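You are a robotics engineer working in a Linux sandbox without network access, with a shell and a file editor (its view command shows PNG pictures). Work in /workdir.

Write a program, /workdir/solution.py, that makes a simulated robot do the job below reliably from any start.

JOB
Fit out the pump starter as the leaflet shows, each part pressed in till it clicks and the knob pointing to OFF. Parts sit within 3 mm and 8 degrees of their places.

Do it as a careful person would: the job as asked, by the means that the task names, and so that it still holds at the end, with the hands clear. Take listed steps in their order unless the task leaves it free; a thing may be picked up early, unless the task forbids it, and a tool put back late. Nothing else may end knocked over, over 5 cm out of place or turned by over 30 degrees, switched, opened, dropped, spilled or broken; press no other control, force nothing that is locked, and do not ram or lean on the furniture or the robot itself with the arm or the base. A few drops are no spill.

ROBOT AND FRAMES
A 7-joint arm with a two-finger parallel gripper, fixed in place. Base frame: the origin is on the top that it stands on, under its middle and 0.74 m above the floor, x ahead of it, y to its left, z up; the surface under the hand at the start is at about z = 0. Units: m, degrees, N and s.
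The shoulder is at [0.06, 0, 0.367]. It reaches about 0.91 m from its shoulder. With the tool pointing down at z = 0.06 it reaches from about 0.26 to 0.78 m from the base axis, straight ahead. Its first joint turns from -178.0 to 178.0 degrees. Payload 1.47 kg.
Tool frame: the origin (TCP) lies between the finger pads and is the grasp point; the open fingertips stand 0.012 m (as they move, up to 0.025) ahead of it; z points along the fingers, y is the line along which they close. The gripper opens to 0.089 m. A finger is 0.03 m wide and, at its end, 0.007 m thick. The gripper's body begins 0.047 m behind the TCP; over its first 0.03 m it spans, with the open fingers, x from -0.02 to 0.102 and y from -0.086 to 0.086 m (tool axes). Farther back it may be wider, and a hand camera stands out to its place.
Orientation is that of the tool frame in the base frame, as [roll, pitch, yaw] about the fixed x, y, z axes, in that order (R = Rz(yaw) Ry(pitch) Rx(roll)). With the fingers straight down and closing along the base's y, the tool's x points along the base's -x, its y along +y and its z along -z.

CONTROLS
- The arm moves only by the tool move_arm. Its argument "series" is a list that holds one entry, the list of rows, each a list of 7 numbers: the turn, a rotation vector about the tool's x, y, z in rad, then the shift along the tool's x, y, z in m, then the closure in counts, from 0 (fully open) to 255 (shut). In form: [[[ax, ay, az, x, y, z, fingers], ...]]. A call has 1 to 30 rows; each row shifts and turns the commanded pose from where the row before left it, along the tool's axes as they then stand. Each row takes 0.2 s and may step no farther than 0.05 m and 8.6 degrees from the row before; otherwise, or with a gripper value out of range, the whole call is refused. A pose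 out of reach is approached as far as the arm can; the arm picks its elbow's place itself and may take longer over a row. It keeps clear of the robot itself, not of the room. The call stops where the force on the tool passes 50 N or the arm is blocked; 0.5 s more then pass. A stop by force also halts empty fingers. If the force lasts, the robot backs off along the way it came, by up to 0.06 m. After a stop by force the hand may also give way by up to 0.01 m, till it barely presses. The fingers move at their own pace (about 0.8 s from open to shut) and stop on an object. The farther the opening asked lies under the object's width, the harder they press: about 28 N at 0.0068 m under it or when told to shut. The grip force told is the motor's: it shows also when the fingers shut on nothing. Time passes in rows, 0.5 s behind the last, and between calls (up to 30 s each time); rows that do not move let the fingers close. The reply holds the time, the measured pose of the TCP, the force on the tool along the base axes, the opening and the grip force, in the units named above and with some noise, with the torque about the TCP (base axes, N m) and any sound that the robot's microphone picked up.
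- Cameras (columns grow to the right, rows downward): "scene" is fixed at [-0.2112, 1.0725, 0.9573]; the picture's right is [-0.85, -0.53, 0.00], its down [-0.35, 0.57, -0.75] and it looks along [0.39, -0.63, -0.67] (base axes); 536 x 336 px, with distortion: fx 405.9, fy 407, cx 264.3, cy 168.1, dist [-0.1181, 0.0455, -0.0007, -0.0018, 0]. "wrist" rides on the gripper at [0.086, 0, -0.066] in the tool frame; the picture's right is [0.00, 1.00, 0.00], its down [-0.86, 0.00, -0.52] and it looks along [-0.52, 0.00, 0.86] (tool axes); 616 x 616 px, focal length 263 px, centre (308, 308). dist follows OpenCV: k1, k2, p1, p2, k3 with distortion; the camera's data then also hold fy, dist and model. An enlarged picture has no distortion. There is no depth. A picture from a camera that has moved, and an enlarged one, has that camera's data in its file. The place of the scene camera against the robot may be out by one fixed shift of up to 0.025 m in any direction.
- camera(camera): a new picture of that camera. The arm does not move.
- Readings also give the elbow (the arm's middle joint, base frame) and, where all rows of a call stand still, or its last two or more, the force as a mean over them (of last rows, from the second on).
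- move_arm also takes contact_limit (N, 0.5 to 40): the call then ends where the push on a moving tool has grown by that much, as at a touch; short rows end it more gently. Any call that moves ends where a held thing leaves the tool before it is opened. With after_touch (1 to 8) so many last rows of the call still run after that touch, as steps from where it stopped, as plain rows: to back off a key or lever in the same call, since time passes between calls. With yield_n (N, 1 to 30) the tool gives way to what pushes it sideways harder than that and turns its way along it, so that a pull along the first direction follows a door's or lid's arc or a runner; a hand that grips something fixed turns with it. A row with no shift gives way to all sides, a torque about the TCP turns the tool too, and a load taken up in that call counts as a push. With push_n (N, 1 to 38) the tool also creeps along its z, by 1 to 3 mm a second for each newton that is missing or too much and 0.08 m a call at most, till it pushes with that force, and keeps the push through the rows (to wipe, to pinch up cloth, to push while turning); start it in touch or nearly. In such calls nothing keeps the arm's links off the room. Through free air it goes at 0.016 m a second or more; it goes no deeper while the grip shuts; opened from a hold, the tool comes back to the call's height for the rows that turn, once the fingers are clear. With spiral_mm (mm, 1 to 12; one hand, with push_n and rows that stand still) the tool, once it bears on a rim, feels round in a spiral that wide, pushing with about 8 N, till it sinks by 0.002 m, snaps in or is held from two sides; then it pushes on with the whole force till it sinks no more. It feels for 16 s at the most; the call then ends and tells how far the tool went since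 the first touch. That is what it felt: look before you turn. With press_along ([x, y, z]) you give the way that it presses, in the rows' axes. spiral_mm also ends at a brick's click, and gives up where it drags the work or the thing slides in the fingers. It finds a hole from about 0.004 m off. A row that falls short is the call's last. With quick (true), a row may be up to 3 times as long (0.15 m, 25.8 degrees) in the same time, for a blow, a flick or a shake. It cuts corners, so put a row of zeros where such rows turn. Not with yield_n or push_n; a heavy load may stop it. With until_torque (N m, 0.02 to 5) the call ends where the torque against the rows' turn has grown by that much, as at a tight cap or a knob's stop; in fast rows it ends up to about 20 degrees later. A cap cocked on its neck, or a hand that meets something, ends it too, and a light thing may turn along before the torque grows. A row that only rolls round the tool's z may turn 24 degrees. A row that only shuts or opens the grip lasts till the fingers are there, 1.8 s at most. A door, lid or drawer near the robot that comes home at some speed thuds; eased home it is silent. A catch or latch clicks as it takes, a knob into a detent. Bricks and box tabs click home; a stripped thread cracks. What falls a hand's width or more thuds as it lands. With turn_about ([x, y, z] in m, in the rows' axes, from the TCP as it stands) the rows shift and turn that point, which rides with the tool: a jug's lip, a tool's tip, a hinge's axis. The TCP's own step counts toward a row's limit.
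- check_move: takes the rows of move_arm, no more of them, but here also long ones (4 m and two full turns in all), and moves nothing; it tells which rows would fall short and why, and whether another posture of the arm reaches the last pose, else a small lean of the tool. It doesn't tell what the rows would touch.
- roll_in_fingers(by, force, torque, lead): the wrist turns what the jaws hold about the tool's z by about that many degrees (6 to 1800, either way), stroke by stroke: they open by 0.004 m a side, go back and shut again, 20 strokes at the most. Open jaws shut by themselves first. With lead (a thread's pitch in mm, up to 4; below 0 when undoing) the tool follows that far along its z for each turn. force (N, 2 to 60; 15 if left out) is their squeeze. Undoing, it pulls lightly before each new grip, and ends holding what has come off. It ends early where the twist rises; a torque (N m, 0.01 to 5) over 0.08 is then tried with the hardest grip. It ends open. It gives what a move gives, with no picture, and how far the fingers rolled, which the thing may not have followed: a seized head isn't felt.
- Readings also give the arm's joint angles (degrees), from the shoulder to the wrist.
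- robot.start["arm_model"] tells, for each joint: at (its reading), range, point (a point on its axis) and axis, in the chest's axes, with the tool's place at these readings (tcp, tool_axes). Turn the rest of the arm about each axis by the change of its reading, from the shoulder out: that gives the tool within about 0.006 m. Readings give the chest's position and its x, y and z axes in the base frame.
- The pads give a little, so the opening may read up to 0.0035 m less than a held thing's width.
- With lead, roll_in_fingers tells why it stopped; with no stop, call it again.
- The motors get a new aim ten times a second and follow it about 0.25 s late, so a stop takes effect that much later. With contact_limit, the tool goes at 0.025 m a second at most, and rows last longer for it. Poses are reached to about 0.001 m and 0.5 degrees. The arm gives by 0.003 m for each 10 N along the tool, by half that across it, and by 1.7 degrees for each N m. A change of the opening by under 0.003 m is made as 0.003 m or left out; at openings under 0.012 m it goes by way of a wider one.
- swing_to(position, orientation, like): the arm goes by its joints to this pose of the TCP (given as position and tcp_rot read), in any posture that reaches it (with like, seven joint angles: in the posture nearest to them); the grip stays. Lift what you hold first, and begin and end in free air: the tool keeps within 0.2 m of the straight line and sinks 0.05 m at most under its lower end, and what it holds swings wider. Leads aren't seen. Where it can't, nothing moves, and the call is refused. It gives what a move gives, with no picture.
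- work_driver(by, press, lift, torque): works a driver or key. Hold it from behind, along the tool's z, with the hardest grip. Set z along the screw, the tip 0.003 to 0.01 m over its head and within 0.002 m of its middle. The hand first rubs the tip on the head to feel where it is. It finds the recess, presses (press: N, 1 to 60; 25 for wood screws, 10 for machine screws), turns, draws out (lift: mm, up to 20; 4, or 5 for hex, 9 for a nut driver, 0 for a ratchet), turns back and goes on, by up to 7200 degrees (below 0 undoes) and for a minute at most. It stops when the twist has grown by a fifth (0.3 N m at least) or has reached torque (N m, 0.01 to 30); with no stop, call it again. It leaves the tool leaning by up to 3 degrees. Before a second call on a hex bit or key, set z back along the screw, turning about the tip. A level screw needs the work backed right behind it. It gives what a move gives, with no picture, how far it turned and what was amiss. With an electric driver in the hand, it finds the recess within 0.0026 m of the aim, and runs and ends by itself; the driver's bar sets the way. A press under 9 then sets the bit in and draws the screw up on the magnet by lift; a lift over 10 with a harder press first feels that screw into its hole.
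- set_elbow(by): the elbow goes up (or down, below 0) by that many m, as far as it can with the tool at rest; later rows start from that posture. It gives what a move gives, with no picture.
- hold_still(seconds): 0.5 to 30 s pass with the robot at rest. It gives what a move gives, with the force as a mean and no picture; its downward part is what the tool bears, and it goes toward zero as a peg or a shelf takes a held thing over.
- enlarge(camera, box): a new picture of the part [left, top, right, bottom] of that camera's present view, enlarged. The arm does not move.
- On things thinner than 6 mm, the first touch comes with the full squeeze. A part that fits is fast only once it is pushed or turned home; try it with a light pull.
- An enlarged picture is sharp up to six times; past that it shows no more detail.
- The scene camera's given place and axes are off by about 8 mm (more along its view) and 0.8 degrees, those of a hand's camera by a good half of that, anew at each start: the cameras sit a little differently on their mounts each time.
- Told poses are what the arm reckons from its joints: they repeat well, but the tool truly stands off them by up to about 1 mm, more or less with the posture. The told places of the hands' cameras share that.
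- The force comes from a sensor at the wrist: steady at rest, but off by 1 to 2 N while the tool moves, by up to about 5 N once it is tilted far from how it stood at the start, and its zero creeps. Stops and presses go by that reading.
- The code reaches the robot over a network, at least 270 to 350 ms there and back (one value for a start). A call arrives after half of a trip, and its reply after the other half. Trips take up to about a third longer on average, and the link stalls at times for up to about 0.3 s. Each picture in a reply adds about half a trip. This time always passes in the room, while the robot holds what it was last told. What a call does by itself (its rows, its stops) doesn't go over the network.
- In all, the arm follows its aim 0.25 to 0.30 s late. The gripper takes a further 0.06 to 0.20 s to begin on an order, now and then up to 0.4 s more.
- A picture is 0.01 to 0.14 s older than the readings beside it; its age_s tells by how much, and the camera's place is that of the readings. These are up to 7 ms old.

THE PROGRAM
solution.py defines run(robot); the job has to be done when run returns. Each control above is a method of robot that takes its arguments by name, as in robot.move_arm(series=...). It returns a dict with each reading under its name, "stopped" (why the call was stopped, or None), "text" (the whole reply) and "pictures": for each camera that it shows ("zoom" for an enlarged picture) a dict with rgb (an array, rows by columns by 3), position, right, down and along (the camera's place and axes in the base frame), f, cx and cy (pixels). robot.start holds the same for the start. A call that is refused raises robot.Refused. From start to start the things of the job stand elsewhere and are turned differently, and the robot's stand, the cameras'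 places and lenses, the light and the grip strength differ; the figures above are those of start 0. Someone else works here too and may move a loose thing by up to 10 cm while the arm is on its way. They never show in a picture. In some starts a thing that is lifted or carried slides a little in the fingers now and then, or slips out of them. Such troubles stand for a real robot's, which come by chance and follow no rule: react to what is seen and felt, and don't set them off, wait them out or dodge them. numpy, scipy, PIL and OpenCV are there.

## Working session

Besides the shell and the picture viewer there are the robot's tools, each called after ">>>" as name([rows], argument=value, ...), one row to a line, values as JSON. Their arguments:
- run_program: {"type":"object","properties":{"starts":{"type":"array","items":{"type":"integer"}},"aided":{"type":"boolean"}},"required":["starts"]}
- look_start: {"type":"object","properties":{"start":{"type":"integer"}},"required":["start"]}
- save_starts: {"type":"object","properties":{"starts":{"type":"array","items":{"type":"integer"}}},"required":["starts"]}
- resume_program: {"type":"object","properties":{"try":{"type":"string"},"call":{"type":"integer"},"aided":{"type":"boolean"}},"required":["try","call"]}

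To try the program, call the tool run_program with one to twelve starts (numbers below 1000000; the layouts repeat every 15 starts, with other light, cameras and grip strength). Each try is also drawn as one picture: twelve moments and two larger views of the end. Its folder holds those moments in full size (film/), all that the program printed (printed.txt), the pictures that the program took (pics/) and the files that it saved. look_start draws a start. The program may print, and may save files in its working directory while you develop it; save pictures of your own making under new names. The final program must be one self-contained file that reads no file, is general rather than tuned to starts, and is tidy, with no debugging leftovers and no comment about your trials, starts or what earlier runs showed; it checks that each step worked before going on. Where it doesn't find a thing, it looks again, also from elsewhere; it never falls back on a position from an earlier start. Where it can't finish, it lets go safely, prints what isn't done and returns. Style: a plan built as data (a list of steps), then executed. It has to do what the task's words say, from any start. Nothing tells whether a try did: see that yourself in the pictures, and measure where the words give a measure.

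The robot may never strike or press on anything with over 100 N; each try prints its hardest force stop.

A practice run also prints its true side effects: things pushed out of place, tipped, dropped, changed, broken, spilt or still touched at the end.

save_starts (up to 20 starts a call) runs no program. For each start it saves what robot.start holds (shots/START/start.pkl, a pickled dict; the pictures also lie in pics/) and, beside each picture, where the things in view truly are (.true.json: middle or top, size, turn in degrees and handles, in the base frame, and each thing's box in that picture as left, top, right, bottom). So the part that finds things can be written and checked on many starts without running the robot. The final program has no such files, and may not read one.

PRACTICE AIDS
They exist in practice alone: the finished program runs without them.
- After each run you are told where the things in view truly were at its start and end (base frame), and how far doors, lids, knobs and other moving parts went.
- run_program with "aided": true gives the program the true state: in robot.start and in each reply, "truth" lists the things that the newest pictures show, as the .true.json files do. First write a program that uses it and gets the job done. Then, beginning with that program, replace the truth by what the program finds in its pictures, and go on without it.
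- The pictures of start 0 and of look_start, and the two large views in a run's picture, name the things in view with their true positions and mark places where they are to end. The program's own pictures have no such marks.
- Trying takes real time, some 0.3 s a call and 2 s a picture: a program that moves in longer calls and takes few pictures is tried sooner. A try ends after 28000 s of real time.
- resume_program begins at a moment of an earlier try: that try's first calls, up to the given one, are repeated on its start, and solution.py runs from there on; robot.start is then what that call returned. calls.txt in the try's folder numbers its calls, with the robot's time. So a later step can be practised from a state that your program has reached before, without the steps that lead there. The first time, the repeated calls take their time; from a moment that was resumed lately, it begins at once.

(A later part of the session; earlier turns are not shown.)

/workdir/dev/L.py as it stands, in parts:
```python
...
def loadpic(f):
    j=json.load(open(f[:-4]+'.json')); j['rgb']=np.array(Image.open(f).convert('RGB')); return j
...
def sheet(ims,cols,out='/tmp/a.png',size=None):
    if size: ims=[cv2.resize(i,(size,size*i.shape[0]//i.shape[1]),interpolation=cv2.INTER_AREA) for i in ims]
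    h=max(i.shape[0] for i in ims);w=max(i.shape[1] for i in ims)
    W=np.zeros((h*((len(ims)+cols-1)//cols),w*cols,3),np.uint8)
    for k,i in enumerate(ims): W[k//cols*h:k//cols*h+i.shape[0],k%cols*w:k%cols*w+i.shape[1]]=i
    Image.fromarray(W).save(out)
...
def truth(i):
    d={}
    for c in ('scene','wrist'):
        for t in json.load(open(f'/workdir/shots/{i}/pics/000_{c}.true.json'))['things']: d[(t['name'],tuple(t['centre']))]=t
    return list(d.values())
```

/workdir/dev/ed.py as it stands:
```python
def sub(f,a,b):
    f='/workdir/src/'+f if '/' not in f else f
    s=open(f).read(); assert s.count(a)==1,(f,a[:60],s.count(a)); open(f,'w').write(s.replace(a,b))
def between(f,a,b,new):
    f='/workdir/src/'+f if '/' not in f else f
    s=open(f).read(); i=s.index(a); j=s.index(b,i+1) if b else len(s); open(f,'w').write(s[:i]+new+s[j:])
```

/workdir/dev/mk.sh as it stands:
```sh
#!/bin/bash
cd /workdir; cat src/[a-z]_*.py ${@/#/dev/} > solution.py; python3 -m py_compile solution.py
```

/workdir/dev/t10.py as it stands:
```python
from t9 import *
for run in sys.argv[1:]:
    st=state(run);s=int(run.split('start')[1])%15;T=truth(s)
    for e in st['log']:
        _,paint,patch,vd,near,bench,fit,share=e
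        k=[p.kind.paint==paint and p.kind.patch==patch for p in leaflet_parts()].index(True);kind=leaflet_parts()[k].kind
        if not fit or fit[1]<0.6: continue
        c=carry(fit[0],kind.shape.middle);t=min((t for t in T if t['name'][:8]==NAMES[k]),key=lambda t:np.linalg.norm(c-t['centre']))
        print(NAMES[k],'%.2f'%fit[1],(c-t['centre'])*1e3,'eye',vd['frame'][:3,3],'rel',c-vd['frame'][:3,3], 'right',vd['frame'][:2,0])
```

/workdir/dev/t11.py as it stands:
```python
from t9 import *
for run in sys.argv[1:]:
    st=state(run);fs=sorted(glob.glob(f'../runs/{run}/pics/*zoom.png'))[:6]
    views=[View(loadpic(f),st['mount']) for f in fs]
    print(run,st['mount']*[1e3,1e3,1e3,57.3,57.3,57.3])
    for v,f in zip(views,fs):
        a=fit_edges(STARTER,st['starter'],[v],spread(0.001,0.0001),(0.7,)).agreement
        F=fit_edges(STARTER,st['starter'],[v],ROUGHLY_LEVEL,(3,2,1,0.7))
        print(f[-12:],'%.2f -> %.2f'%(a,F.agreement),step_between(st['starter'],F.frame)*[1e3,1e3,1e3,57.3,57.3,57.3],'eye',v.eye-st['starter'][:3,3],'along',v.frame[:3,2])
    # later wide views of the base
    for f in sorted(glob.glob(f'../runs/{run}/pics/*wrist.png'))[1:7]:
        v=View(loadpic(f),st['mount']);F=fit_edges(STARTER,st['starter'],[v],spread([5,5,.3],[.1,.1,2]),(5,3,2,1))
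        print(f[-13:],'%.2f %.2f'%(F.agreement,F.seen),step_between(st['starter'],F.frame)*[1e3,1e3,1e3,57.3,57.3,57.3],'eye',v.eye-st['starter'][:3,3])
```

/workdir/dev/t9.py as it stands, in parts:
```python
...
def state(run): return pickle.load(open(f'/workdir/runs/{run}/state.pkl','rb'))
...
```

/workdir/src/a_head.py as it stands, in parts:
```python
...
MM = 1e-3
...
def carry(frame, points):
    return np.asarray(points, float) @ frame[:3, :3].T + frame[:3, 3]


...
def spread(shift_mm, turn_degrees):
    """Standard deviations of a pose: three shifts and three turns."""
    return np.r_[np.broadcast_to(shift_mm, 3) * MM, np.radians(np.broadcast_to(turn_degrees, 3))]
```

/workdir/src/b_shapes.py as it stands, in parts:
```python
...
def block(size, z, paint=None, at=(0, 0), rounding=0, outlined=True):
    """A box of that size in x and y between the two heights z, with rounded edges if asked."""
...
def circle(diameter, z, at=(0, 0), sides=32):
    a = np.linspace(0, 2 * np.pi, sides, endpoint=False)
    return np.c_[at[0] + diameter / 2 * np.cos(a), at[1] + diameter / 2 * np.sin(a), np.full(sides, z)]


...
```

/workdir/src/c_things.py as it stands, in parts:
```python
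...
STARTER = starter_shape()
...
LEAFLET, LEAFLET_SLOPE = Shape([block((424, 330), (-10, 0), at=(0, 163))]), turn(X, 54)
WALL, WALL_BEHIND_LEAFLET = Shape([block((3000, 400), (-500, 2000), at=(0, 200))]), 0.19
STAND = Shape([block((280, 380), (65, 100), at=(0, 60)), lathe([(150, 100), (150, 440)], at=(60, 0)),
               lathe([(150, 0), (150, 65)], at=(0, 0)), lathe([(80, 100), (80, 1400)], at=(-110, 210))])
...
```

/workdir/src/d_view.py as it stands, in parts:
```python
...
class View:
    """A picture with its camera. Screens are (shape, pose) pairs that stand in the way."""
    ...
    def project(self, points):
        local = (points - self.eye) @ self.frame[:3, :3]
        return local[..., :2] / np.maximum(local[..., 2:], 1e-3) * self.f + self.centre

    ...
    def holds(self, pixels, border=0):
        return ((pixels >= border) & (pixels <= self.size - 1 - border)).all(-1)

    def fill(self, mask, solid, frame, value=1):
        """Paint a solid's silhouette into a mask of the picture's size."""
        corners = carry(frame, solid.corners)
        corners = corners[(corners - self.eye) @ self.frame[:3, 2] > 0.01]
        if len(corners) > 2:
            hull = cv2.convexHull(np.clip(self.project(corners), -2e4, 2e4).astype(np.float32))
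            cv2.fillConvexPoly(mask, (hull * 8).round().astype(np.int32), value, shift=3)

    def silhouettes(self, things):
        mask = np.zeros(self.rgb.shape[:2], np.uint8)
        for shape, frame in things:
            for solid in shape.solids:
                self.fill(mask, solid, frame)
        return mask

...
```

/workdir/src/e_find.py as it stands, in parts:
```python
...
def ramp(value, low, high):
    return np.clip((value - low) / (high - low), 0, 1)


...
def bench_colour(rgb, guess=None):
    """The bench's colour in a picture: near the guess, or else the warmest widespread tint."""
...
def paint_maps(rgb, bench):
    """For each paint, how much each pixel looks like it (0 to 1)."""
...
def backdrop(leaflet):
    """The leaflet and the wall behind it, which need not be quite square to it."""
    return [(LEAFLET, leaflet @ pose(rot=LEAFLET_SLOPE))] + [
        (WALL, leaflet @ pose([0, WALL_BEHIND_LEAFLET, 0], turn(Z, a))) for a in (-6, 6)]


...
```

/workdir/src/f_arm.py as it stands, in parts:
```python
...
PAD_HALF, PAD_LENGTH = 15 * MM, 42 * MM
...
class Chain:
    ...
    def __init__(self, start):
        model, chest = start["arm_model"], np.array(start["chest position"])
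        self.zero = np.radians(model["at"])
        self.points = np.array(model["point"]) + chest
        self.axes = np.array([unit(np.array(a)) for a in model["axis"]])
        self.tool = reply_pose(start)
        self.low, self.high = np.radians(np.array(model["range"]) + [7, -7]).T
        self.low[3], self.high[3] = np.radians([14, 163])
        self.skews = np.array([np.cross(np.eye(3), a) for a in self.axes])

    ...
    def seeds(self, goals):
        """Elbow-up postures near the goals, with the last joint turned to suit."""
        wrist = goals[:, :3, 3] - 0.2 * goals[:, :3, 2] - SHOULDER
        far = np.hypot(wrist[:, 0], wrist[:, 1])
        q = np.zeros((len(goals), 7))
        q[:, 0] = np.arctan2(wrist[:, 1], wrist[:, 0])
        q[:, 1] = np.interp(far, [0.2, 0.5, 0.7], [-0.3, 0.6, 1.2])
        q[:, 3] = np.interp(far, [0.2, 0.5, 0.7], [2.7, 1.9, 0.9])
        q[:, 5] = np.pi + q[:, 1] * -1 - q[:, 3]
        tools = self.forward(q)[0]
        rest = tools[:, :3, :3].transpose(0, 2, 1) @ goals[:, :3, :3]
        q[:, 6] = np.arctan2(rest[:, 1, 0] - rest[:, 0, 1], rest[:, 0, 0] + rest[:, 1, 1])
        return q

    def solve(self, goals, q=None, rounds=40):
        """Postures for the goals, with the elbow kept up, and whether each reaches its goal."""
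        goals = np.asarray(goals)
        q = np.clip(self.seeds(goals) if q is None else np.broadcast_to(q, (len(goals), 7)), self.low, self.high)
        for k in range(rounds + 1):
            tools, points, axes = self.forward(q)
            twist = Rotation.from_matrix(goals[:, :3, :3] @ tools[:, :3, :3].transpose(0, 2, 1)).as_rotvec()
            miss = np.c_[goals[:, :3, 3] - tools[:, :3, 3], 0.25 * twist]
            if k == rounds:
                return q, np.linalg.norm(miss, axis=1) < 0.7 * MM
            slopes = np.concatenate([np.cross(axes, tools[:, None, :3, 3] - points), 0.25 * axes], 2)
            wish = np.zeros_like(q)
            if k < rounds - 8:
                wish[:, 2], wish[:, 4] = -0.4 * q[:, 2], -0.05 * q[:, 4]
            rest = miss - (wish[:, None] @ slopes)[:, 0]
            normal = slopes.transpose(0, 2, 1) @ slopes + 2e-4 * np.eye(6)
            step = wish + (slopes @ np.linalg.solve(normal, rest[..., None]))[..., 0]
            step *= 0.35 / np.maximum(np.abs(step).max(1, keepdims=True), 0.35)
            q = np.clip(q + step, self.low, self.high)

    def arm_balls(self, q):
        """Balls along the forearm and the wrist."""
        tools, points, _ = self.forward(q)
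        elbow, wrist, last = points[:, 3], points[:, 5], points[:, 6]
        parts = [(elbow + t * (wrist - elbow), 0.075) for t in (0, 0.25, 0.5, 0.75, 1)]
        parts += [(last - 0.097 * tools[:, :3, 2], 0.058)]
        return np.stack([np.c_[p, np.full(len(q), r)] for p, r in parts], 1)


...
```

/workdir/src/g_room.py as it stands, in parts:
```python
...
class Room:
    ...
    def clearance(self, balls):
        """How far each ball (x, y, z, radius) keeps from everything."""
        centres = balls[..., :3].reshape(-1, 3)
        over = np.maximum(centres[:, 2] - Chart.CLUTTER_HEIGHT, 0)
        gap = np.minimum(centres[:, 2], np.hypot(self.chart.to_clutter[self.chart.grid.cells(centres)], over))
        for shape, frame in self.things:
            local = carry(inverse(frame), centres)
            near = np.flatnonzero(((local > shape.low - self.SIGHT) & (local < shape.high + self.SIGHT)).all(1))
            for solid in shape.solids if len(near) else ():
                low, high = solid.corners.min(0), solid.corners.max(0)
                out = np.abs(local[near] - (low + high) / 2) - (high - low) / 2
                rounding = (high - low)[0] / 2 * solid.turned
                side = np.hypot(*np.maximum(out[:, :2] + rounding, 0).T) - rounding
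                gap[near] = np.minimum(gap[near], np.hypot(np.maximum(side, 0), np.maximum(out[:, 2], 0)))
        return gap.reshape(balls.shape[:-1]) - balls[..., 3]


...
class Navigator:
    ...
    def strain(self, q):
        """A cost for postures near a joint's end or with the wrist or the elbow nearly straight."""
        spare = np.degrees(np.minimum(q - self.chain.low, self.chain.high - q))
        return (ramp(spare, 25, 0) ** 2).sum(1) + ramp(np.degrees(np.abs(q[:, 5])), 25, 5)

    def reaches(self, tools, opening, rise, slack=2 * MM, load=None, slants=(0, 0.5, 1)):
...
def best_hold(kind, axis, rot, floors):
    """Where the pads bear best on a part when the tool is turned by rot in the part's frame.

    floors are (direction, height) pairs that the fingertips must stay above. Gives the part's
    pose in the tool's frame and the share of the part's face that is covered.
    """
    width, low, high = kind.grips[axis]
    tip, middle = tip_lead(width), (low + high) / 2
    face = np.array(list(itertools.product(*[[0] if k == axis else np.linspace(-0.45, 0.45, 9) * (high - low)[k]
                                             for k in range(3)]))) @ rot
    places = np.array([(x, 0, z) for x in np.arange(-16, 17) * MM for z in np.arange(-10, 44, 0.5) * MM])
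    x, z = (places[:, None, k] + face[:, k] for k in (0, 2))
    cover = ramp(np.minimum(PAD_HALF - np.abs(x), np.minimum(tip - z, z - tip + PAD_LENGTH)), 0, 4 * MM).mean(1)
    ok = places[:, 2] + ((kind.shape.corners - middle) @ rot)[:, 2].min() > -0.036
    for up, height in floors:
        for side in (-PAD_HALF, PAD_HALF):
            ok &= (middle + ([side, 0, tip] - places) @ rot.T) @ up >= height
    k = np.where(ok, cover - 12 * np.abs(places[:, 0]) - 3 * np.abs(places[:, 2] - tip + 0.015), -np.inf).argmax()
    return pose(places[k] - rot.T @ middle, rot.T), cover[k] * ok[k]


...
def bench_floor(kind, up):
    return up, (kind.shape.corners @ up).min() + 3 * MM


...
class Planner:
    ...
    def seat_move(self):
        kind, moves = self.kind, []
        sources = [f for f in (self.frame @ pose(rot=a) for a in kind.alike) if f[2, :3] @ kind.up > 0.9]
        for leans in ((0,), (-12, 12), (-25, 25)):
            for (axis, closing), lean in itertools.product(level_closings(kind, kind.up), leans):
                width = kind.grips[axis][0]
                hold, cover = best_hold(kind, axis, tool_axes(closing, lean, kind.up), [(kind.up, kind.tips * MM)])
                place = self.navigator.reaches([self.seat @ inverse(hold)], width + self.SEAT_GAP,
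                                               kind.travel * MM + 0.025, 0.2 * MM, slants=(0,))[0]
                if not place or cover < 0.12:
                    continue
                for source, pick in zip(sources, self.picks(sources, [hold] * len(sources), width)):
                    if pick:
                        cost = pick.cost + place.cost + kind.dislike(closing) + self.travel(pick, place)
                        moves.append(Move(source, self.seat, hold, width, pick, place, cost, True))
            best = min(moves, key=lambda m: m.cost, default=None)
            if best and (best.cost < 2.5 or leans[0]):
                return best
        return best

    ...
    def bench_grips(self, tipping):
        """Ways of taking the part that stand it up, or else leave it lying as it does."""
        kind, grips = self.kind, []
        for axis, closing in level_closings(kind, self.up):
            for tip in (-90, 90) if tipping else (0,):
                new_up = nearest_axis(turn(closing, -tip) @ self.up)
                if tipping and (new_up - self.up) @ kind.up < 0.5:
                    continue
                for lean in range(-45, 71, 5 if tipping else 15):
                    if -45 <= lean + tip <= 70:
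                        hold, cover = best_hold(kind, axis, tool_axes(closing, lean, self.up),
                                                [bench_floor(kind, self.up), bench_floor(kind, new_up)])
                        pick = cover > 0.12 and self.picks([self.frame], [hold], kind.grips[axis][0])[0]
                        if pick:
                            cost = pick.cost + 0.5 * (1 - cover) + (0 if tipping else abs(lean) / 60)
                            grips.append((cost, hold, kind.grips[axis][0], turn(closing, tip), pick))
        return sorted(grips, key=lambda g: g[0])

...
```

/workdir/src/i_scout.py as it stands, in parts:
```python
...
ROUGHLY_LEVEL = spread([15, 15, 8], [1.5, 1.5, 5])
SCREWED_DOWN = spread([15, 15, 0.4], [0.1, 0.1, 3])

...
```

```bash
cd /workdir/dev && python3 - <<'E'
from ed import *
sub('f_arm.py','''        self.low, self.high = np.radians(np.array(model["range"]) + [7, -7]).T
        self.low[3], self.high[3] = np.radians([14, 163])
''','''        low, high = (np.array(model["range"]) + [4, -4]).T
        self.low = np.radians(np.maximum(low, [-180, -60, -70, 12, -180, -180, -180]))
        self.high = np.radians(np.minimum(high, [180, 180, 70, 180, 180, 180, 180]))
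''')
between('f_arm.py','            wish = np.zeros_like(q)','    def arm_balls','''            wish = np.zeros_like(q)
            if k < rounds - 8:
                wish[:, 2], wish[:, 4] = -0.4 * q[:, 2], -0.05 * q[:, 4]
            for _ in range(2):
                rest = miss - (wish[:, None] @ slopes)[:, 0]
                normal = slopes.transpose(0, 2, 1) @ slopes + 2e-4 * np.eye(6)
                step = wish + (slopes @ np.linalg.solve(normal, rest[..., None]))[..., 0]
                slopes = slopes * np.where(step > 0, q < self.high, q > self.low)[..., None]
            step *= 0.35 / np.maximum(np.abs(step).max(1, keepdims=True), 0.35)
            q = np.clip(q + step, self.low, self.high)

''')
sub('f_arm.py','''        q[:, 1] = np.interp(far, [0.2, 0.5, 0.7], [-0.3, 0.6, 1.2])
        q[:, 3] = np.interp(far, [0.2, 0.5, 0.7], [2.7, 1.9, 0.9])
        q[:, 5] = np.pi + q[:, 1] * -1 - q[:, 3]
''','''        q[:, 1] = np.interp(far, [0.2, 0.5, 0.7], [0.1, 0.6, 1.2])
        q[:, 3] = np.interp(far, [0.2, 0.5, 0.7], [2.5, 1.8, 0.9])
        q[:, 5] = np.pi - q[:, 1] - q[:, 3]
''')
sub('g_room.py','''        """A cost for postures near a joint's end or with the wrist or the elbow nearly straight."""
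        spare = np.degrees(np.minimum(q - self.chain.low, self.chain.high - q))
        return (ramp(spare, 25, 0) ** 2).sum(1) + ramp(np.degrees(np.abs(q[:, 5])), 25, 5)
''','''        """A cost for postures near a joint's end or with the elbow swung aside."""
        spare = np.degrees(np.minimum(q - self.chain.low, self.chain.high - q))
        return (ramp(spare, 28, 0) ** 2).sum(1) + np.abs(q[:, 2])
''')
sub('g_room.py','''    cover = ramp(np.minimum(PAD_HALF - np.abs(x), np.minimum(tip - z, z - tip + PAD_LENGTH)), 0, 4 * MM).mean(1)
    ok = places[:, 2] + ((kind.shape.corners - middle) @ rot)[:, 2].min() > -0.036
''','''    depth = np.minimum(PAD_HALF - np.abs(x), np.minimum(tip - z, z - tip + PAD_LENGTH))
    cover = ramp(depth, 0, 4 * MM).mean(1)
    ok = (depth.max(1) > 3 * MM) & (places[:, 2] + ((kind.shape.corners - middle) @ rot)[:, 2].min() > -0.036)
''')
sub('g_room.py','if not place or cover < 0.12:','if not place or not cover:')
sub('g_room.py','pick = cover > 0.12 and self.picks','pick = cover and self.picks')
sub('g_room.py','(kind.shape.corners @ up).min() + 3 * MM','(kind.shape.corners @ up).min() + 2.3 * MM')
sub('g_room.py','''        gap = np.minimum(centres[:, 2], np.hypot(''','''        gap = np.minimum(centres[:, 2] + MM, np.hypot(''')
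E
python3 t14.py 008_start3 008_start0; ./mk.sh e5.py
```

```text
008_start3
   start capa -30>-30 w36 c1.6 r11 d0.07 | -30>-30 w36 c1.2 r11 d0.07 | -25>65 w36 c3.9 r22 d0.25 | 0>-0 w36 c0.3 r31 d0.22 t5.6
   run capaci -30>-30 w50 c1.3 r11 d0.05 | -30>60 w28 c2.8 r12 d0.21 | 0>-0 w28 c0.4 r31 d0.31 t4.2
   relay      -26>65 w29 c1.7 r33 d0.26 | 0>-0 w22 c0.4 r31 d0.19 t1.6
   overload t 55>-35 w32 c1.7 r36 d0.02 | 0>-0 w26 c0.5 r21 d0.11 t1.9
   first fuse 45>45 w14 c4.5 r23 d0.53 | 0>-0 w14 c0.8 r11 d0.17 t2.7
   second fus 0>-0 w14 c0.3 r11 d0.14 t0.2
   blue link  -35>55 w30 c3.8 r35 d0.52 | 0>-0 w30 c1.5 r21 d0.12 t1.3
   yellow lin -25>65 w30 c3.1 r32 d0.29 | 0>-0 w14 c0.5 r31 d0.12 t1.2
   red link p 60>-30 w30 c2.9 r32 d0.10 | 0>0 w14 c0.3 r12 d0.12 t1.4
   cover      12>12 w15 c0.6 r22 d0.30 t0.5
   knob       0>-0 w26 c0.8 r22 d0.17 t0.3
008_start0
   start capa -25>65 w36 c1.1 r13 d0.03 | 0>0 w36 c0.3 r31 d0.20 t1.4
   run capaci 60>-30 w28 c2.5 r34 d0.19 | 0>0 w28 c0.2 r22 d0.18 t2.1
   relay      -21>70 w29 c2.9 r24 d0.03 | 0>-0 w22 c0.6 r43 d0.41 t1.5
   overload t -30>60 w32 c1.4 r21 d0.02 | 0>0 w26 c1.2 r33 d0.31 t1.8
   first fuse -0>-0 w14 c0.9 r22 d0.29 t0.3
   second fus -0>-0 w14 c2.2 r11 d0.11 t0.2
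   yellow lin FAIL there is no way to take it t1.4
   red link p 45>45 w30 c3.7 r21 d0.23 | -30>60 w30 c1.6 r22 d0.06 | 0>-0 w14 c1.5 r33 d0.28 t3.5
   cover      -45>-45 w15 c1.9 r41 d0.06 | -12>-12 w15 c3.1 r15 d0.25 t2.7
   knob       12>12 w26 c3.9 r12 d0.12 t0.4
```

>>> run_program(starts=[0,1,2,4,5,6])

```text
start 0: the program ran to its end; ended at 115 s after 78 calls; force stops 0; side effects: none; picture: runs/009_start0/film.png
truly, at the start (base frame, m): black start capacitor middle [0.414, 0.443, 0.018], turned -111.0 degrees; silver run capacitor middle [0.419, 0.186, 0.014], turned 164.0 degrees; orange plug-in relay middle [0.18, 0.513, 0.011], turned -44.0 degrees; green overload trip middle [0.333, 0.397, 0.013], turned 174.0 degrees; cartridge fuse middle [0.191, 0.274, 0.007], turned 46.0 degrees; cartridge fuse middle [0.261, 0.551, 0.007], turned 90.0 degrees; red link plug middle [0.173, 0.188, 0.007], turned 10.0 degrees; yellow link plug middle [0.369, 0.314, 0.007], turned 57.0 degrees; blue link plug middle [0.581, 0.457, 0.007], turned -101.0 degrees; clear starter cover middle [0.243, -0.089, 0.04], turned -104.0 degrees; black pointer knob middle [0.378, -0.003, 0.008], turned 13.0 degrees
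truly, at the end (base frame, m): black start capacitor middle [0.414, 0.443, 0.018], turned -111.0 degrees; silver run capacitor middle [0.419, 0.186, 0.014], turned 164.0 degrees; orange plug-in relay middle [0.18, 0.513, 0.011], turned -44.0 degrees; green overload trip middle [0.333, 0.397, 0.013], turned 174.0 degrees; cartridge fuse middle [0.191, 0.274, 0.007], turned 46.0 degrees; cartridge fuse middle [0.261, 0.551, 0.007], turned 90.0 degrees; red link plug middle [0.173, 0.188, 0.007], turned 10.0 degrees; yellow link plug middle [0.369, 0.314, 0.007], turned 57.0 degrees; blue link plug middle [0.581, 0.457, 0.007], turned -101.0 degrees; clear starter cover middle [0.243, -0.089, 0.04], turned -104.0 degrees; black pointer knob middle [0.378, -0.003, 0.008], turned 13.0 degrees; orange stage impeller middle [0.225, -0.535, 0.009], turned -76.0 degrees; orange stage impeller middle [0.32, -0.44, 0.009], turned -41.0 degrees; strainer ring middle [0.41, -0.44, 0.015], turned -90.0 degrees; orange stage impeller middle [0.225, -0.63, 0.009], turned -90.0 degrees
 base agr 0.92 base agr 0.95 base agr 0.94 base agr 0.82 base agr 0.94 base agr 0.92 base agr 0.92 base agr 0.90
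mount [-0.56 -0.32 -2.27  0.   -0.41  0.06] base [3.215e+02 1.691e+02 1.000e-01] leaflet [0.025 0.184]
missing ['blue link plug'] cpu 13

start 1: the program ran to its end; ended at 67 s after 51 calls; force stops 0; side effects: none; picture: runs/009_start1/film.png
truly, at the start (base frame, m): black start capacitor middle [0.644, -0.294, 0.018], turned -42.0 degrees; silver run capacitor middle [0.56, -0.233, 0.014], turned 1.0 degrees; orange plug-in relay middle [0.617, -0.033, 0.011], turned -76.0 degrees; green overload trip middle [0.707, -0.462, 0.013], turned -69.0 degrees; cartridge fuse middle [0.599, -0.14, 0.007], turned 47.0 degrees; cartridge fuse middle [0.763, -0.236, 0.007], turned 88.0 degrees; red link plug middle [0.463, -0.151, 0.007], turned -24.0 degrees; yellow link plug middle [0.643, -0.216, 0.007], turned -38.0 degrees; blue link plug middle [0.582, -0.39, 0.007], turned 131.0 degrees; clear starter cover middle [0.126, -0.333, 0.04], turned 160.0 degrees; black pointer knob middle [0.309, -0.166, 0.008], turned 66.0 degrees
truly, at the end (base frame, m): black start capacitor middle [0.644, -0.294, 0.018], turned -42.0 degrees; silver run capacitor middle [0.56, -0.233, 0.014], turned 1.0 degrees; orange plug-in relay middle [0.617, -0.033, 0.011], turned -76.0 degrees; green overload trip middle [0.707, -0.462, 0.013], turned -69.0 degrees; cartridge fuse middle [0.599, -0.14, 0.007], turned 47.0 degrees; cartridge fuse middle [0.763, -0.236, 0.007], turned 88.0 degrees; red link plug middle [0.463, -0.151, 0.007], turned -24.0 degrees; yellow link plug middle [0.643, -0.216, 0.007], turned -38.0 degrees; blue link plug middle [0.582, -0.39, 0.007], turned 131.0 degrees; clear starter cover middle [0.126, -0.333, 0.04], turned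 160.0 degrees; black pointer knob middle [0.309, -0.166, 0.008], turned 66.0 degrees; pump starter leaflet middle [0.42, -0.559, 0.133], turned 180.0 degrees
 base agr 0.90 base agr 0.93 base agr 0.93 base agr 0.94 base agr 0.93 base agr 0.92 base agr 0.90 base agr 0.94
mount [ 3.91 -1.46 -1.24 -0.46  0.14 -0.14] base [ 4.200e+02 -2.718e+02  1.000e-01] leaflet [-0.005  0.192]
missing [] cpu 10

start 2: the program ran to its end; ended at 95 s after 66 calls; force stops 0; side effects: none; picture: runs/009_start2/film.png
truly, at the start (base frame, m): black start capacitor middle [0.679, 0.447, 0.018], turned 29.0 degrees; silver run capacitor middle [0.389, 0.3, 0.014], turned 100.0 degrees; orange plug-in relay middle [0.694, 0.266, 0.011], turned 156.0 degrees; green overload trip middle [0.571, 0.316, 0.013], turned -140.0 degrees; cartridge fuse middle [0.387, 0.17, 0.007], turned -75.0 degrees; cartridge fuse middle [0.741, 0.379, 0.007], turned 54.0 degrees; red link plug middle [0.685, 0.142, 0.007], turned -170.0 degrees; yellow link plug middle [0.838, 0.15, 0.007], turned -29.0 degrees; blue link plug middle [0.492, 0.253, 0.007], turned -176.0 degrees; clear starter cover middle [0.329, -0.105, 0.04], turned -123.0 degrees; black pointer knob middle [0.307, 0.175, 0.008], turned -145.0 degrees
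truly, at the end (base frame, m): black start capacitor middle [0.679, 0.447, 0.018], turned 29.0 degrees; silver run capacitor middle [0.389, 0.3, 0.014], turned 100.0 degrees; orange plug-in relay middle [0.694, 0.266, 0.011], turned 156.0 degrees; green overload trip middle [0.571, 0.316, 0.013], turned -140.0 degrees; cartridge fuse middle [0.387, 0.17, 0.007], turned -75.0 degrees; cartridge fuse middle [0.741, 0.379, 0.007], turned 54.0 degrees; red link plug middle [0.685, 0.142, 0.007], turned -170.0 degrees; yellow link plug middle [0.838, 0.15, 0.007], turned -29.0 degrees; blue link plug middle [0.492, 0.253, 0.007], turned -176.0 degrees; clear starter cover middle [0.329, -0.105, 0.04], turned -123.0 degrees; black pointer knob middle [0.307, 0.175, 0.008], turned -145.0 degrees
 base agr 0.93 base agr 0.89 base agr 0.93 base agr 0.94 base agr 0.87 base agr 0.91 base agr 0.93 base agr 0.93
mount [ 3.45  3.51  8.64 -0.3   0.05  0.26] base [488.2 105.6  -1.2] leaflet [0.02  0.204]
missing ['yellow link plug'] cpu 11

start 4: the program ran to its end; ended at 87 s after 62 calls; force stops 0; side effects: none; picture: runs/009_start4/film.png
truly, at the start (base frame, m): black start capacitor middle [0.283, 0.085, 0.018], turned 101.0 degrees; silver run capacitor middle [0.386, -0.011, 0.014], turned 174.0 degrees; orange plug-in relay middle [0.366, 0.34, 0.011], turned -128.0 degrees; green overload trip middle [0.287, 0.248, 0.013], turned 56.0 degrees; cartridge fuse middle [0.486, -0.218, 0.007], turned -96.0 degrees; cartridge fuse middle [0.204, -0.018, 0.007], turned -28.0 degrees; red link plug middle [0.413, 0.124, 0.007], turned 143.0 degrees; yellow link plug middle [0.391, 0.181, 0.007], turned 124.0 degrees; blue link plug middle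 [0.23, 0.138, 0.007], turned -81.0 degrees; clear starter cover middle [0.806, -0.252, 0.04], turned -55.0 degrees; black pointer knob middle [0.509, -0.328, 0.008], turned 175.0 degrees
truly, at the end (base frame, m): black start capacitor middle [0.283, 0.085, 0.018], turned 101.0 degrees; silver run capacitor middle [0.386, -0.011, 0.014], turned 174.0 degrees; orange plug-in relay middle [0.366, 0.34, 0.011], turned -128.0 degrees; green overload trip middle [0.287, 0.248, 0.013], turned 56.0 degrees; cartridge fuse middle [0.486, -0.218, 0.007], turned -96.0 degrees; cartridge fuse middle [0.204, -0.018, 0.007], turned -28.0 degrees; red link plug middle [0.413, 0.124, 0.007], turned 143.0 degrees; yellow link plug middle [0.391, 0.181, 0.007], turned 124.0 degrees; blue link plug middle [0.23, 0.138, 0.007], turned -81.0 degrees; clear starter cover middle [0.806, -0.252, 0.04], turned -55.0 degrees; black pointer knob middle [0.509, -0.328, 0.008], turned 175.0 degrees; drop cable coil middle [0.438, 0.467, 0.011], turned -25.0 degrees; pump starter leaflet middle [0.675, 0.139, 0.133], turned -42.0 degrees
 base agr 0.87 base agr 0.92 base agr 0.95 base agr 0.93 base agr 0.91 base agr 0.88 base agr 0.93 base agr 0.90
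mount [ 2.96 -0.83 -2.11  0.17 -0.04  0.27] base [529.9 -75.4  -1.6] leaflet [-0.045  0.16 ]
missing [] cpu 11

start 5: the program ran to its end; ended at 57 s after 47 calls; force stops 0; side effects: none; picture: runs/009_start5/film.png
truly, at the start (base frame, m): black start capacitor middle [0.661, -0.128, 0.018], turned 93.0 degrees; silver run capacitor middle [0.343, -0.317, 0.014], turned 88.0 degrees; orange plug-in relay middle [0.723, 0.001, 0.011], turned -162.0 degrees; green overload trip middle [0.59, -0.361, 0.013], turned -4.0 degrees; cartridge fuse middle [0.475, 0.022, 0.007], turned -169.0 degrees; cartridge fuse middle [0.522, -0.369, 0.007], turned -43.0 degrees; red link plug middle [0.635, -0.293, 0.007], turned -180.0 degrees; yellow link plug middle [0.833, -0.103, 0.007], turned -14.0 degrees; blue link plug middle [0.704, -0.233, 0.007], turned 72.0 degrees; clear starter cover middle [0.055, -0.266, 0.04], turned 162.0 degrees; black pointer knob middle [0.348, -0.024, 0.008], turned -100.0 degrees; pump starter leaflet middle [0.329, -0.523, 0.133], turned 179.0 degrees
truly, at the end (base frame, m): black start capacitor middle [0.661, -0.128, 0.018], turned 93.0 degrees; silver run capacitor middle [0.343, -0.317, 0.014], turned 88.0 degrees; orange plug-in relay middle [0.723, 0.001, 0.011], turned -162.0 degrees; green overload trip middle [0.59, -0.361, 0.013], turned -4.0 degrees; cartridge fuse middle [0.475, 0.022, 0.007], turned -169.0 degrees; cartridge fuse middle [0.522, -0.369, 0.007], turned -43.0 degrees; red link plug middle [0.635, -0.293, 0.007], turned -180.0 degrees; yellow link plug middle [0.833, -0.103, 0.007], turned -14.0 degrees; blue link plug middle [0.704, -0.233, 0.007], turned 72.0 degrees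; clear starter cover middle [0.055, -0.266, 0.04], turned 162.0 degrees; black pointer knob middle [0.348, -0.024, 0.008], turned -100.0 degrees
 base agr 0.95 base agr 0.90 base agr 0.92 base agr 0.93 base agr 0.94 base agr 0.94 base agr 0.87 base agr 0.93
mount [ 4.02 -0.13 -1.09  0.15  0.07 -0.34] base [ 3.689e+02 -2.196e+02 -2.000e-01] leaflet [0.04  0.208]
missing [] cpu 10

start 6: the program ran to its end; ended at 92 s after 70 calls; force stops 0; side effects: none; picture: runs/009_start6/film.png
truly, at the start (base frame, m): black start capacitor middle [0.468, -0.172, 0.018], turned 103.0 degrees; silver run capacitor middle [0.491, 0.017, 0.014], turned -149.0 degrees; orange plug-in relay middle [0.691, -0.35, 0.011], turned 57.0 degrees; green overload trip middle [0.498, -0.071, 0.013], turned 42.0 degrees; cartridge fuse middle [0.675, -0.111, 0.007], turned 146.0 degrees; cartridge fuse middle [0.259, -0.369, 0.007], turned 119.0 degrees; red link plug middle [0.797, -0.196, 0.007], turned 156.0 degrees; yellow link plug middle [0.608, -0.172, 0.007], turned -64.0 degrees; blue link plug middle [0.315, -0.175, 0.007], turned 170.0 degrees; clear starter cover middle [0.034, -0.262, 0.04], turned 171.0 degrees; black pointer knob middle [0.429, -0.387, 0.008], turned 162.0 degrees
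truly, at the end (base frame, m): black start capacitor middle [0.468, -0.172, 0.018], turned 103.0 degrees; silver run capacitor middle [0.491, 0.017, 0.014], turned -149.0 degrees; orange plug-in relay middle [0.691, -0.35, 0.011], turned 57.0 degrees; green overload trip middle [0.498, -0.071, 0.013], turned 42.0 degrees; cartridge fuse middle [0.675, -0.111, 0.007], turned 146.0 degrees; cartridge fuse middle [0.259, -0.369, 0.007], turned 119.0 degrees; red link plug middle [0.797, -0.196, 0.007], turned 156.0 degrees; yellow link plug middle [0.608, -0.172, 0.007], turned -64.0 degrees; blue link plug middle [0.315, -0.175, 0.007], turned 170.0 degrees; clear starter cover middle [0.034, -0.262, 0.04], turned 171.0 degrees; black pointer knob middle [0.429, -0.387, 0.008], turned 162.0 degrees; strainer ring middle [-0.24, -0.36, 0.015], turned 180.0 degrees; wound spare stator middle [-0.07, -0.6, 0.029], turned -160.0 degrees; orange stage impeller middle [-0.24, -0.27, 0.009], turned -131.0 degrees; pump starter leaflet middle [0.238, -0.536, 0.133], turned 175.0 degrees; white bearing spider middle [-0.335, -0.36, 0.006], turned 180.0 degrees
 base agr 0.92 base agr 0.84 base agr 0.94 base agr 0.93 base agr 0.94 base agr 0.94 base agr 0.92 base agr 0.93
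mount [-3.91 -3.86 -4.71 -0.19 -0.1  -0.21] base [ 3.704e+02 -2.688e+02 -1.000e-01] leaflet [0.11  0.172]
missing [] cpu 11
```

```bash
cd /workdir/dev && python3 t9.py 009_start0 009_start1 009_start2 009_start4 009_start5 009_start6; cat > t16.py <<'E'
from t9 import *
ims=[]
for run,s,name in (('009_start0',0,'blue'),('009_start2',2,'yellow')):
    st=state(run);t=[t for t in truth(s) if name in t['name']][0];c=np.array(t['centre'])
    for f in sorted(glob.glob(f'../runs/{run}/pics/*wrist.png'))[3:]:
        v=View(loadpic(f),st['mount']);u=v.project(c)
        if v.holds(u) and np.linalg.norm(c[:2]-v.eye[:2])<0.4 and len(ims)<(3 if s==0 else 6):
            hid=[(STAND,np.eye(4)),(STARTER,st['starter']),*backdrop(st['leaflet'])]
            im=v.rgb.copy();im[v.silhouettes(hid)>0]//=2;cv2.circle(im,tuple(u.astype(int)),14,(255,0,255),1);ims.append(im)
            print(f,paint_maps(v.rgb,bench_colour(v.rgb,st['bench']))[name][int(u[1]),int(u[0])],v.rgb[int(u[1]),int(u[0])])
sheet(ims,3,size=400)
E
python3 t16.py
```

```text
009_start0 | 2.5 | 2.0 | 2.2 | 1.9/0 | 1.9 | 2.5 | blue lin MISSING | 2.3 | 2.1 | 2.4/0 | 2.5/-0
    0 orange p true agr 0.91 seen 1.00 share 0.25
    1 cartridg true agr 0.68 seen 1.00 share 0.38
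    2 orange p true agr 0.90 seen 1.00 share 0.21
009_start1 | 2.0 | 1.2 | 0.9 | 1.5/0 | 1.5 | 1.1 | 1.5 | 1.9 | 1.0 | 1.5/-0 | 1.4/0
009_start2 | 0.5 | 1.2 | 0.4 | 0.8/-0 | 1.1 | 0.2 | 0.9 | yellow l MISSING | 0.4 | 2.1/-0 | 1.3/0
    3 cartridg true agr 0.69 seen 0.99 share 0.40
    4 cartridg true agr 0.83 seen 0.89 share 0.05
009_start4 | 4.9 black st | 1.3 | 1.8 | 2.4/-0 | 2.0 | 1.6 | 2.4 | 1.7 | 1.4 | 7.8/-0 clear st | 2.4/0
    5 cartridg true agr 0.66 seen 0.93 share 0.37
    6 cartridg true agr 0.63 seen 0.90 share 0.55
    7 black st true agr 0.69 seen 0.65 share 0.52
009_start5 | 0.9 | 1.6 | 1.5 | 1.2/1 | 1.3 | 1.3 | 1.5 | 0.8 | 0.3 | 1.0/1 | 1.3/-0
    8 cartridg true agr 0.44 seen 0.62 share 0.29
    9 cartridg true agr 0.66 seen 0.89 share 0.61
    10 cartridg true agr 0.46 seen 0.62 share 0.30
    11 cartridg true agr 0.65 seen 0.94 share 0.29
    12 blue lin true agr 1.00 seen 0.53 share 0.89
009_start6 | 1.4 | 1.3 | 1.0 | 2.3/0 | 1.8 | 1.4 | 1.3 | 1.9 | 1.2 | 1.6/0 | 1.6/0
../runs/009_start0/pics/030_wrist.png 0.0 [44 39 33]
../runs/009_start0/pics/032_wrist.png 1.0 [48 61 94]
../runs/009_start0/pics/049_wrist.png 0.0 [43 40 37]
../runs/009_start2/pics/032_wrist.png 1.0 [216 181  66]
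../runs/009_start2/pics/046_wrist.png 1.0 [237 199  73]
../runs/009_start2/pics/055_wrist.png 1.0 [215 181  58]
```

View /tmp/a.png

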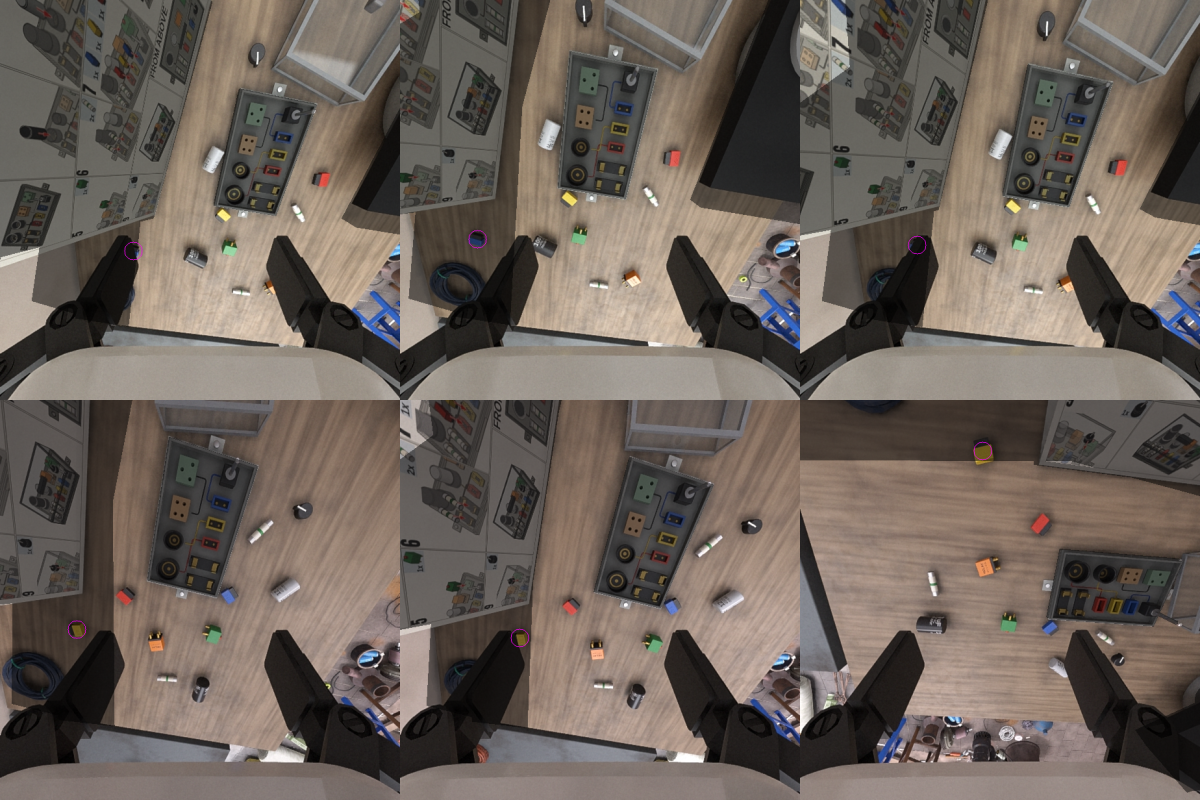

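```bash
cd /workdir/dev && python3 - <<'E'
from ed import *
sub('d_view.py','''        corners = carry(frame, solid.corners)
        corners = corners[(corners - self.eye) @ self.frame[:3, 2] > 0.01]
        if len(corners) > 2:
            hull = cv2.convexHull(np.clip(self.project(corners), -2e4, 2e4).astype(np.float32))
            cv2.fillConvexPoly(mask, (hull * 8).round().astype(np.int32), value, shift=3)
''','''        corners = carry(frame, solid.corners)
        ahead = (corners - self.eye) @ self.frame[:3, 2] > 0.015
        if not ahead.all():
            edges = carry(frame, solid.edges)
            a, b = ((edges - self.eye) @ self.frame[:3, 2] - 0.015).T
            cut = a * b < 0
            crossings = edges[cut, 0] + (edges[cut, 1] - edges[cut, 0]) * (a[cut] / (a - b)[cut])[:, None]
            corners = np.vstack([corners[ahead], crossings])
        if len(corners) > 2:
            hull = cv2.convexHull(self.project(corners).astype(np.float32))
            cv2.fillConvexPoly(mask, (hull * 8).round().astype(np.int32), value, shift=3)
''')
sub('c_things.py','block((3000, 400), (-500, 2000), at=(0, 200))','block((3000, 400), (0, 2000), at=(0, 200))')
sub('i_scout.py','SCREWED_DOWN = spread([15, 15, 0.4], [0.1, 0.1, 3])','SCREWED_DOWN = spread([15, 15, 0.02], [0.02, 0.02, 3])')
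E
python3 t10.py 009_start0 009_start4 009_start6 | cut -c1-100; python3 t11.py 009_start4 | cut -c1-120
```

```text
black st 0.96 [ 1.89 -1.61 -0.27] eye [0.32 0.17 0.36] rel [ 0.09  0.28 -0.34] right [-0.99 -0.17]
silver r 1.00 [ 1.58 -1.18  0.35] eye [0.32 0.17 0.36] rel [ 0.1   0.02 -0.35] right [-0.99 -0.17]
orange p 0.91 [ 1.71 -1.27 -0.11] eye [0.32 0.17 0.36] rel [-0.14  0.35 -0.35] right [-0.99 -0.17]
green ov 1.00 [ 1.71 -0.33 -0.78] eye [0.32 0.17 0.36] rel [ 0.01  0.23 -0.35] right [-0.99 -0.17]
cartridg 0.85 [ 1.55 -1.07 -0.15] eye [0.32 0.17 0.36] rel [-0.06  0.38 -0.36] right [-0.99 -0.17]
cartridg 0.68 [ 2.3  -0.89 -0.08] eye [0.32 0.17 0.36] rel [-0.13  0.11 -0.36] right [-0.99 -0.17]
yellow l 0.98 [ 2.13 -0.83  0.2 ] eye [0.32 0.17 0.36] rel [ 0.05  0.15 -0.36] right [-0.99 -0.17]
red link 0.97 [ 1.91 -0.88 -0.18] eye [0.32 0.17 0.36] rel [-0.15  0.02 -0.36] right [-0.99 -0.17]
black po 0.90 [ 2.12 -1.39 -0.08] eye [0.32 0.17 0.36] rel [ 0.06 -0.17 -0.35] right [-0.99 -0.17]
orange p 0.90 [ 1.72 -0.97 -0.21] eye [0.22 0.17 0.36] rel [-0.04  0.35 -0.35] right [-0.99 -0.17]
orange p 0.94 [ 1.84 -1.19  0.31] eye [0.22 0.42 0.36] rel [-0.04  0.09 -0.35] right [-0.87 -0.5 ]
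silver r 0.99 [ 0.61  1.06 -0.48] eye [ 0.53 -0.07  0.36] rel [-0.14  0.06 -0.35] right [0.87 0.5 ]
cartridg 0.66 [-0.27  1.94  0.03] eye [ 0.53 -0.07  0.36] rel [-0.04 -0.14 -0.35] right [0.87 0.5 ]
black po 0.99 [-0.38  2.32 -0.4 ] eye [ 0.53 -0.07  0.36] rel [-0.02 -0.25 -0.35] right [0.87 0.5 ]
cartridg 0.63 [1.05 1.26 0.01] eye [ 0.46 -0.14  0.36] rel [-0.26  0.13 -0.35] right [0.99 0.17]
black st 0.69 [4.44 1.96 0.17] eye [ 0.6  -0.    0.36] rel [-0.32  0.09 -0.34] right [0.99 0.17]
red link 1.00 [-0.09  1.22 -0.77] eye [ 0.6  -0.    0.36] rel [-0.19  0.13 -0.35] right [0.99 0.17]
green ov 0.96 [ 0.49  2.08 -1.13] eye [0.42 0.18 0.36] rel [-0.14  0.07 -0.35] right [0.65 0.76]
blue lin 0.99 [ 0.92  2.1  -0.69] eye [0.42 0.18 0.36] rel [-0.19 -0.04 -0.35] right [0.65 0.76]
yellow l 0.99 [-0.39  1.66 -0.12] eye [0.42 0.18 0.36] rel [-0.03  0.01 -0.35] right [0.65 0.76]
orange p 1.00 [-0.1   1.75 -0.32] eye [0.25 0.35 0.36] rel [ 0.12 -0.01 -0.35] right [0.35 0.94]
black st 0.97 [ 0.53  1.24 -0.32] eye [ 0.37 -0.28  0.36] rel [ 0.1   0.1  -0.35] right [-0.34  0.94
silver r 0.98 [0.54 1.17 0.11] eye [ 0.37 -0.28  0.36] rel [ 0.13  0.29 -0.35] right [-0.34  0.94]
green ov 0.97 [ 1.18  1.89 -0.51] eye [ 0.37 -0.28  0.36] rel [ 0.13  0.21 -0.35] right [-0.34  0.94
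cartridg 0.77 [ 0.24  1.79 -0.25] eye [ 0.37 -0.28  0.36] rel [-0.11 -0.09 -0.36] right [-0.34  0.94
cartridg 0.86 [ 0.24  1.42 -0.1 ] eye [ 0.37 -0.28  0.36] rel [ 0.31  0.17 -0.36] right [-0.34  0.94
blue lin 0.99 [0.26 1.3  0.08] eye [ 0.37 -0.28  0.36] rel [-0.05  0.1  -0.36] right [-0.34  0.94]
yellow l 1.00 [ 0.88  1.72 -0.02] eye [ 0.37 -0.28  0.36] rel [ 0.24  0.1  -0.36] right [-0.34  0.94
black po 0.93 [ 0.27  1.57 -0.15] eye [ 0.37 -0.28  0.36] rel [ 0.06 -0.11 -0.36] right [-0.34  0.94
orange p 0.98 [ 0.38  0.85 -0.37] eye [ 0.37 -0.17  0.36] rel [ 0.32 -0.17 -0.35] right [-0.34  0.94
red link 1.00 [ 0.15  1.19 -0.1 ] eye [ 0.62 -0.38  0.36] rel [ 0.17  0.18 -0.36] right [-0.99  0.17
009_start4 [ 2.96 -0.83 -2.11  0.17 -0.04  0.27]
007_zoom.png 0.80 -> 0.87 [-0.25 -0.54  0.2  -0.15  0.42  0.06] eye [-0.15 -0.19  0.24] along [ 0.36  0.62 -0.69]
009_zoom.png 0.90 -> 0.92 [-0.21  0.1  -0.12  0.04  0.18  0.04] eye [0.07 0.08 0.26] along [-0.28  0.23 -0.93]
012_zoom.png 0.93 -> 0.94 [0.03 0.03 0.28 0.15 0.08 0.02] eye [-0.09 -0.1   0.26] along [-0.18  0.31 -0.93]
014_zoom.png 0.91 -> 0.93 [-0.13 -0.06  0.18 -0.08  0.27  0.03] eye [0.07 0.07 0.26] along [-0.34  0.13 -0.93]
018_zoom.png 0.90 -> 0.91 [ 0.37 -0.23 -0.44 -0.2  -0.09  0.06] eye [-0.09  0.23  0.24] along [-0.12 -0.71 -0.7 ]
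020_zoom.png 0.80 -> 0.88 [-0.49 -0.17 -0.64 -0.1   0.54 -0.01] eye [ 0.12 -0.11  0.26] along [-0.34 -0.12 -0.93]
003_wrist.png 0.82 0.94 [-0.08 -0.14  0.06 -0.    0.01  0.17] eye [-0.01  0.05  0.38]
029_wrist.png 0.78 1.00 [-0.13 -0.22 -0.   -0.01 -0.    0.16] eye [0.02 0.15 0.38]
032_wrist.png 0.83 0.95 [-0.23 -0.64  0.12 -0.   -0.   -0.01] eye [0.   0.   0.36]
039_wrist.png 0.84 0.98 [-0.06 -0.92 -0.02 -0.   -0.    0.05] eye [-0.07 -0.07  0.36]
042_wrist.png 0.76 1.00 [-0.34 -0.69  0.03 -0.01  0.    0.07] eye [0.07 0.07 0.36]
047_wrist.png 0.71 1.00 [-0.08 -0.9  -0.02 -0.01  0.    0.09] eye [-0.11  0.25  0.36]
```

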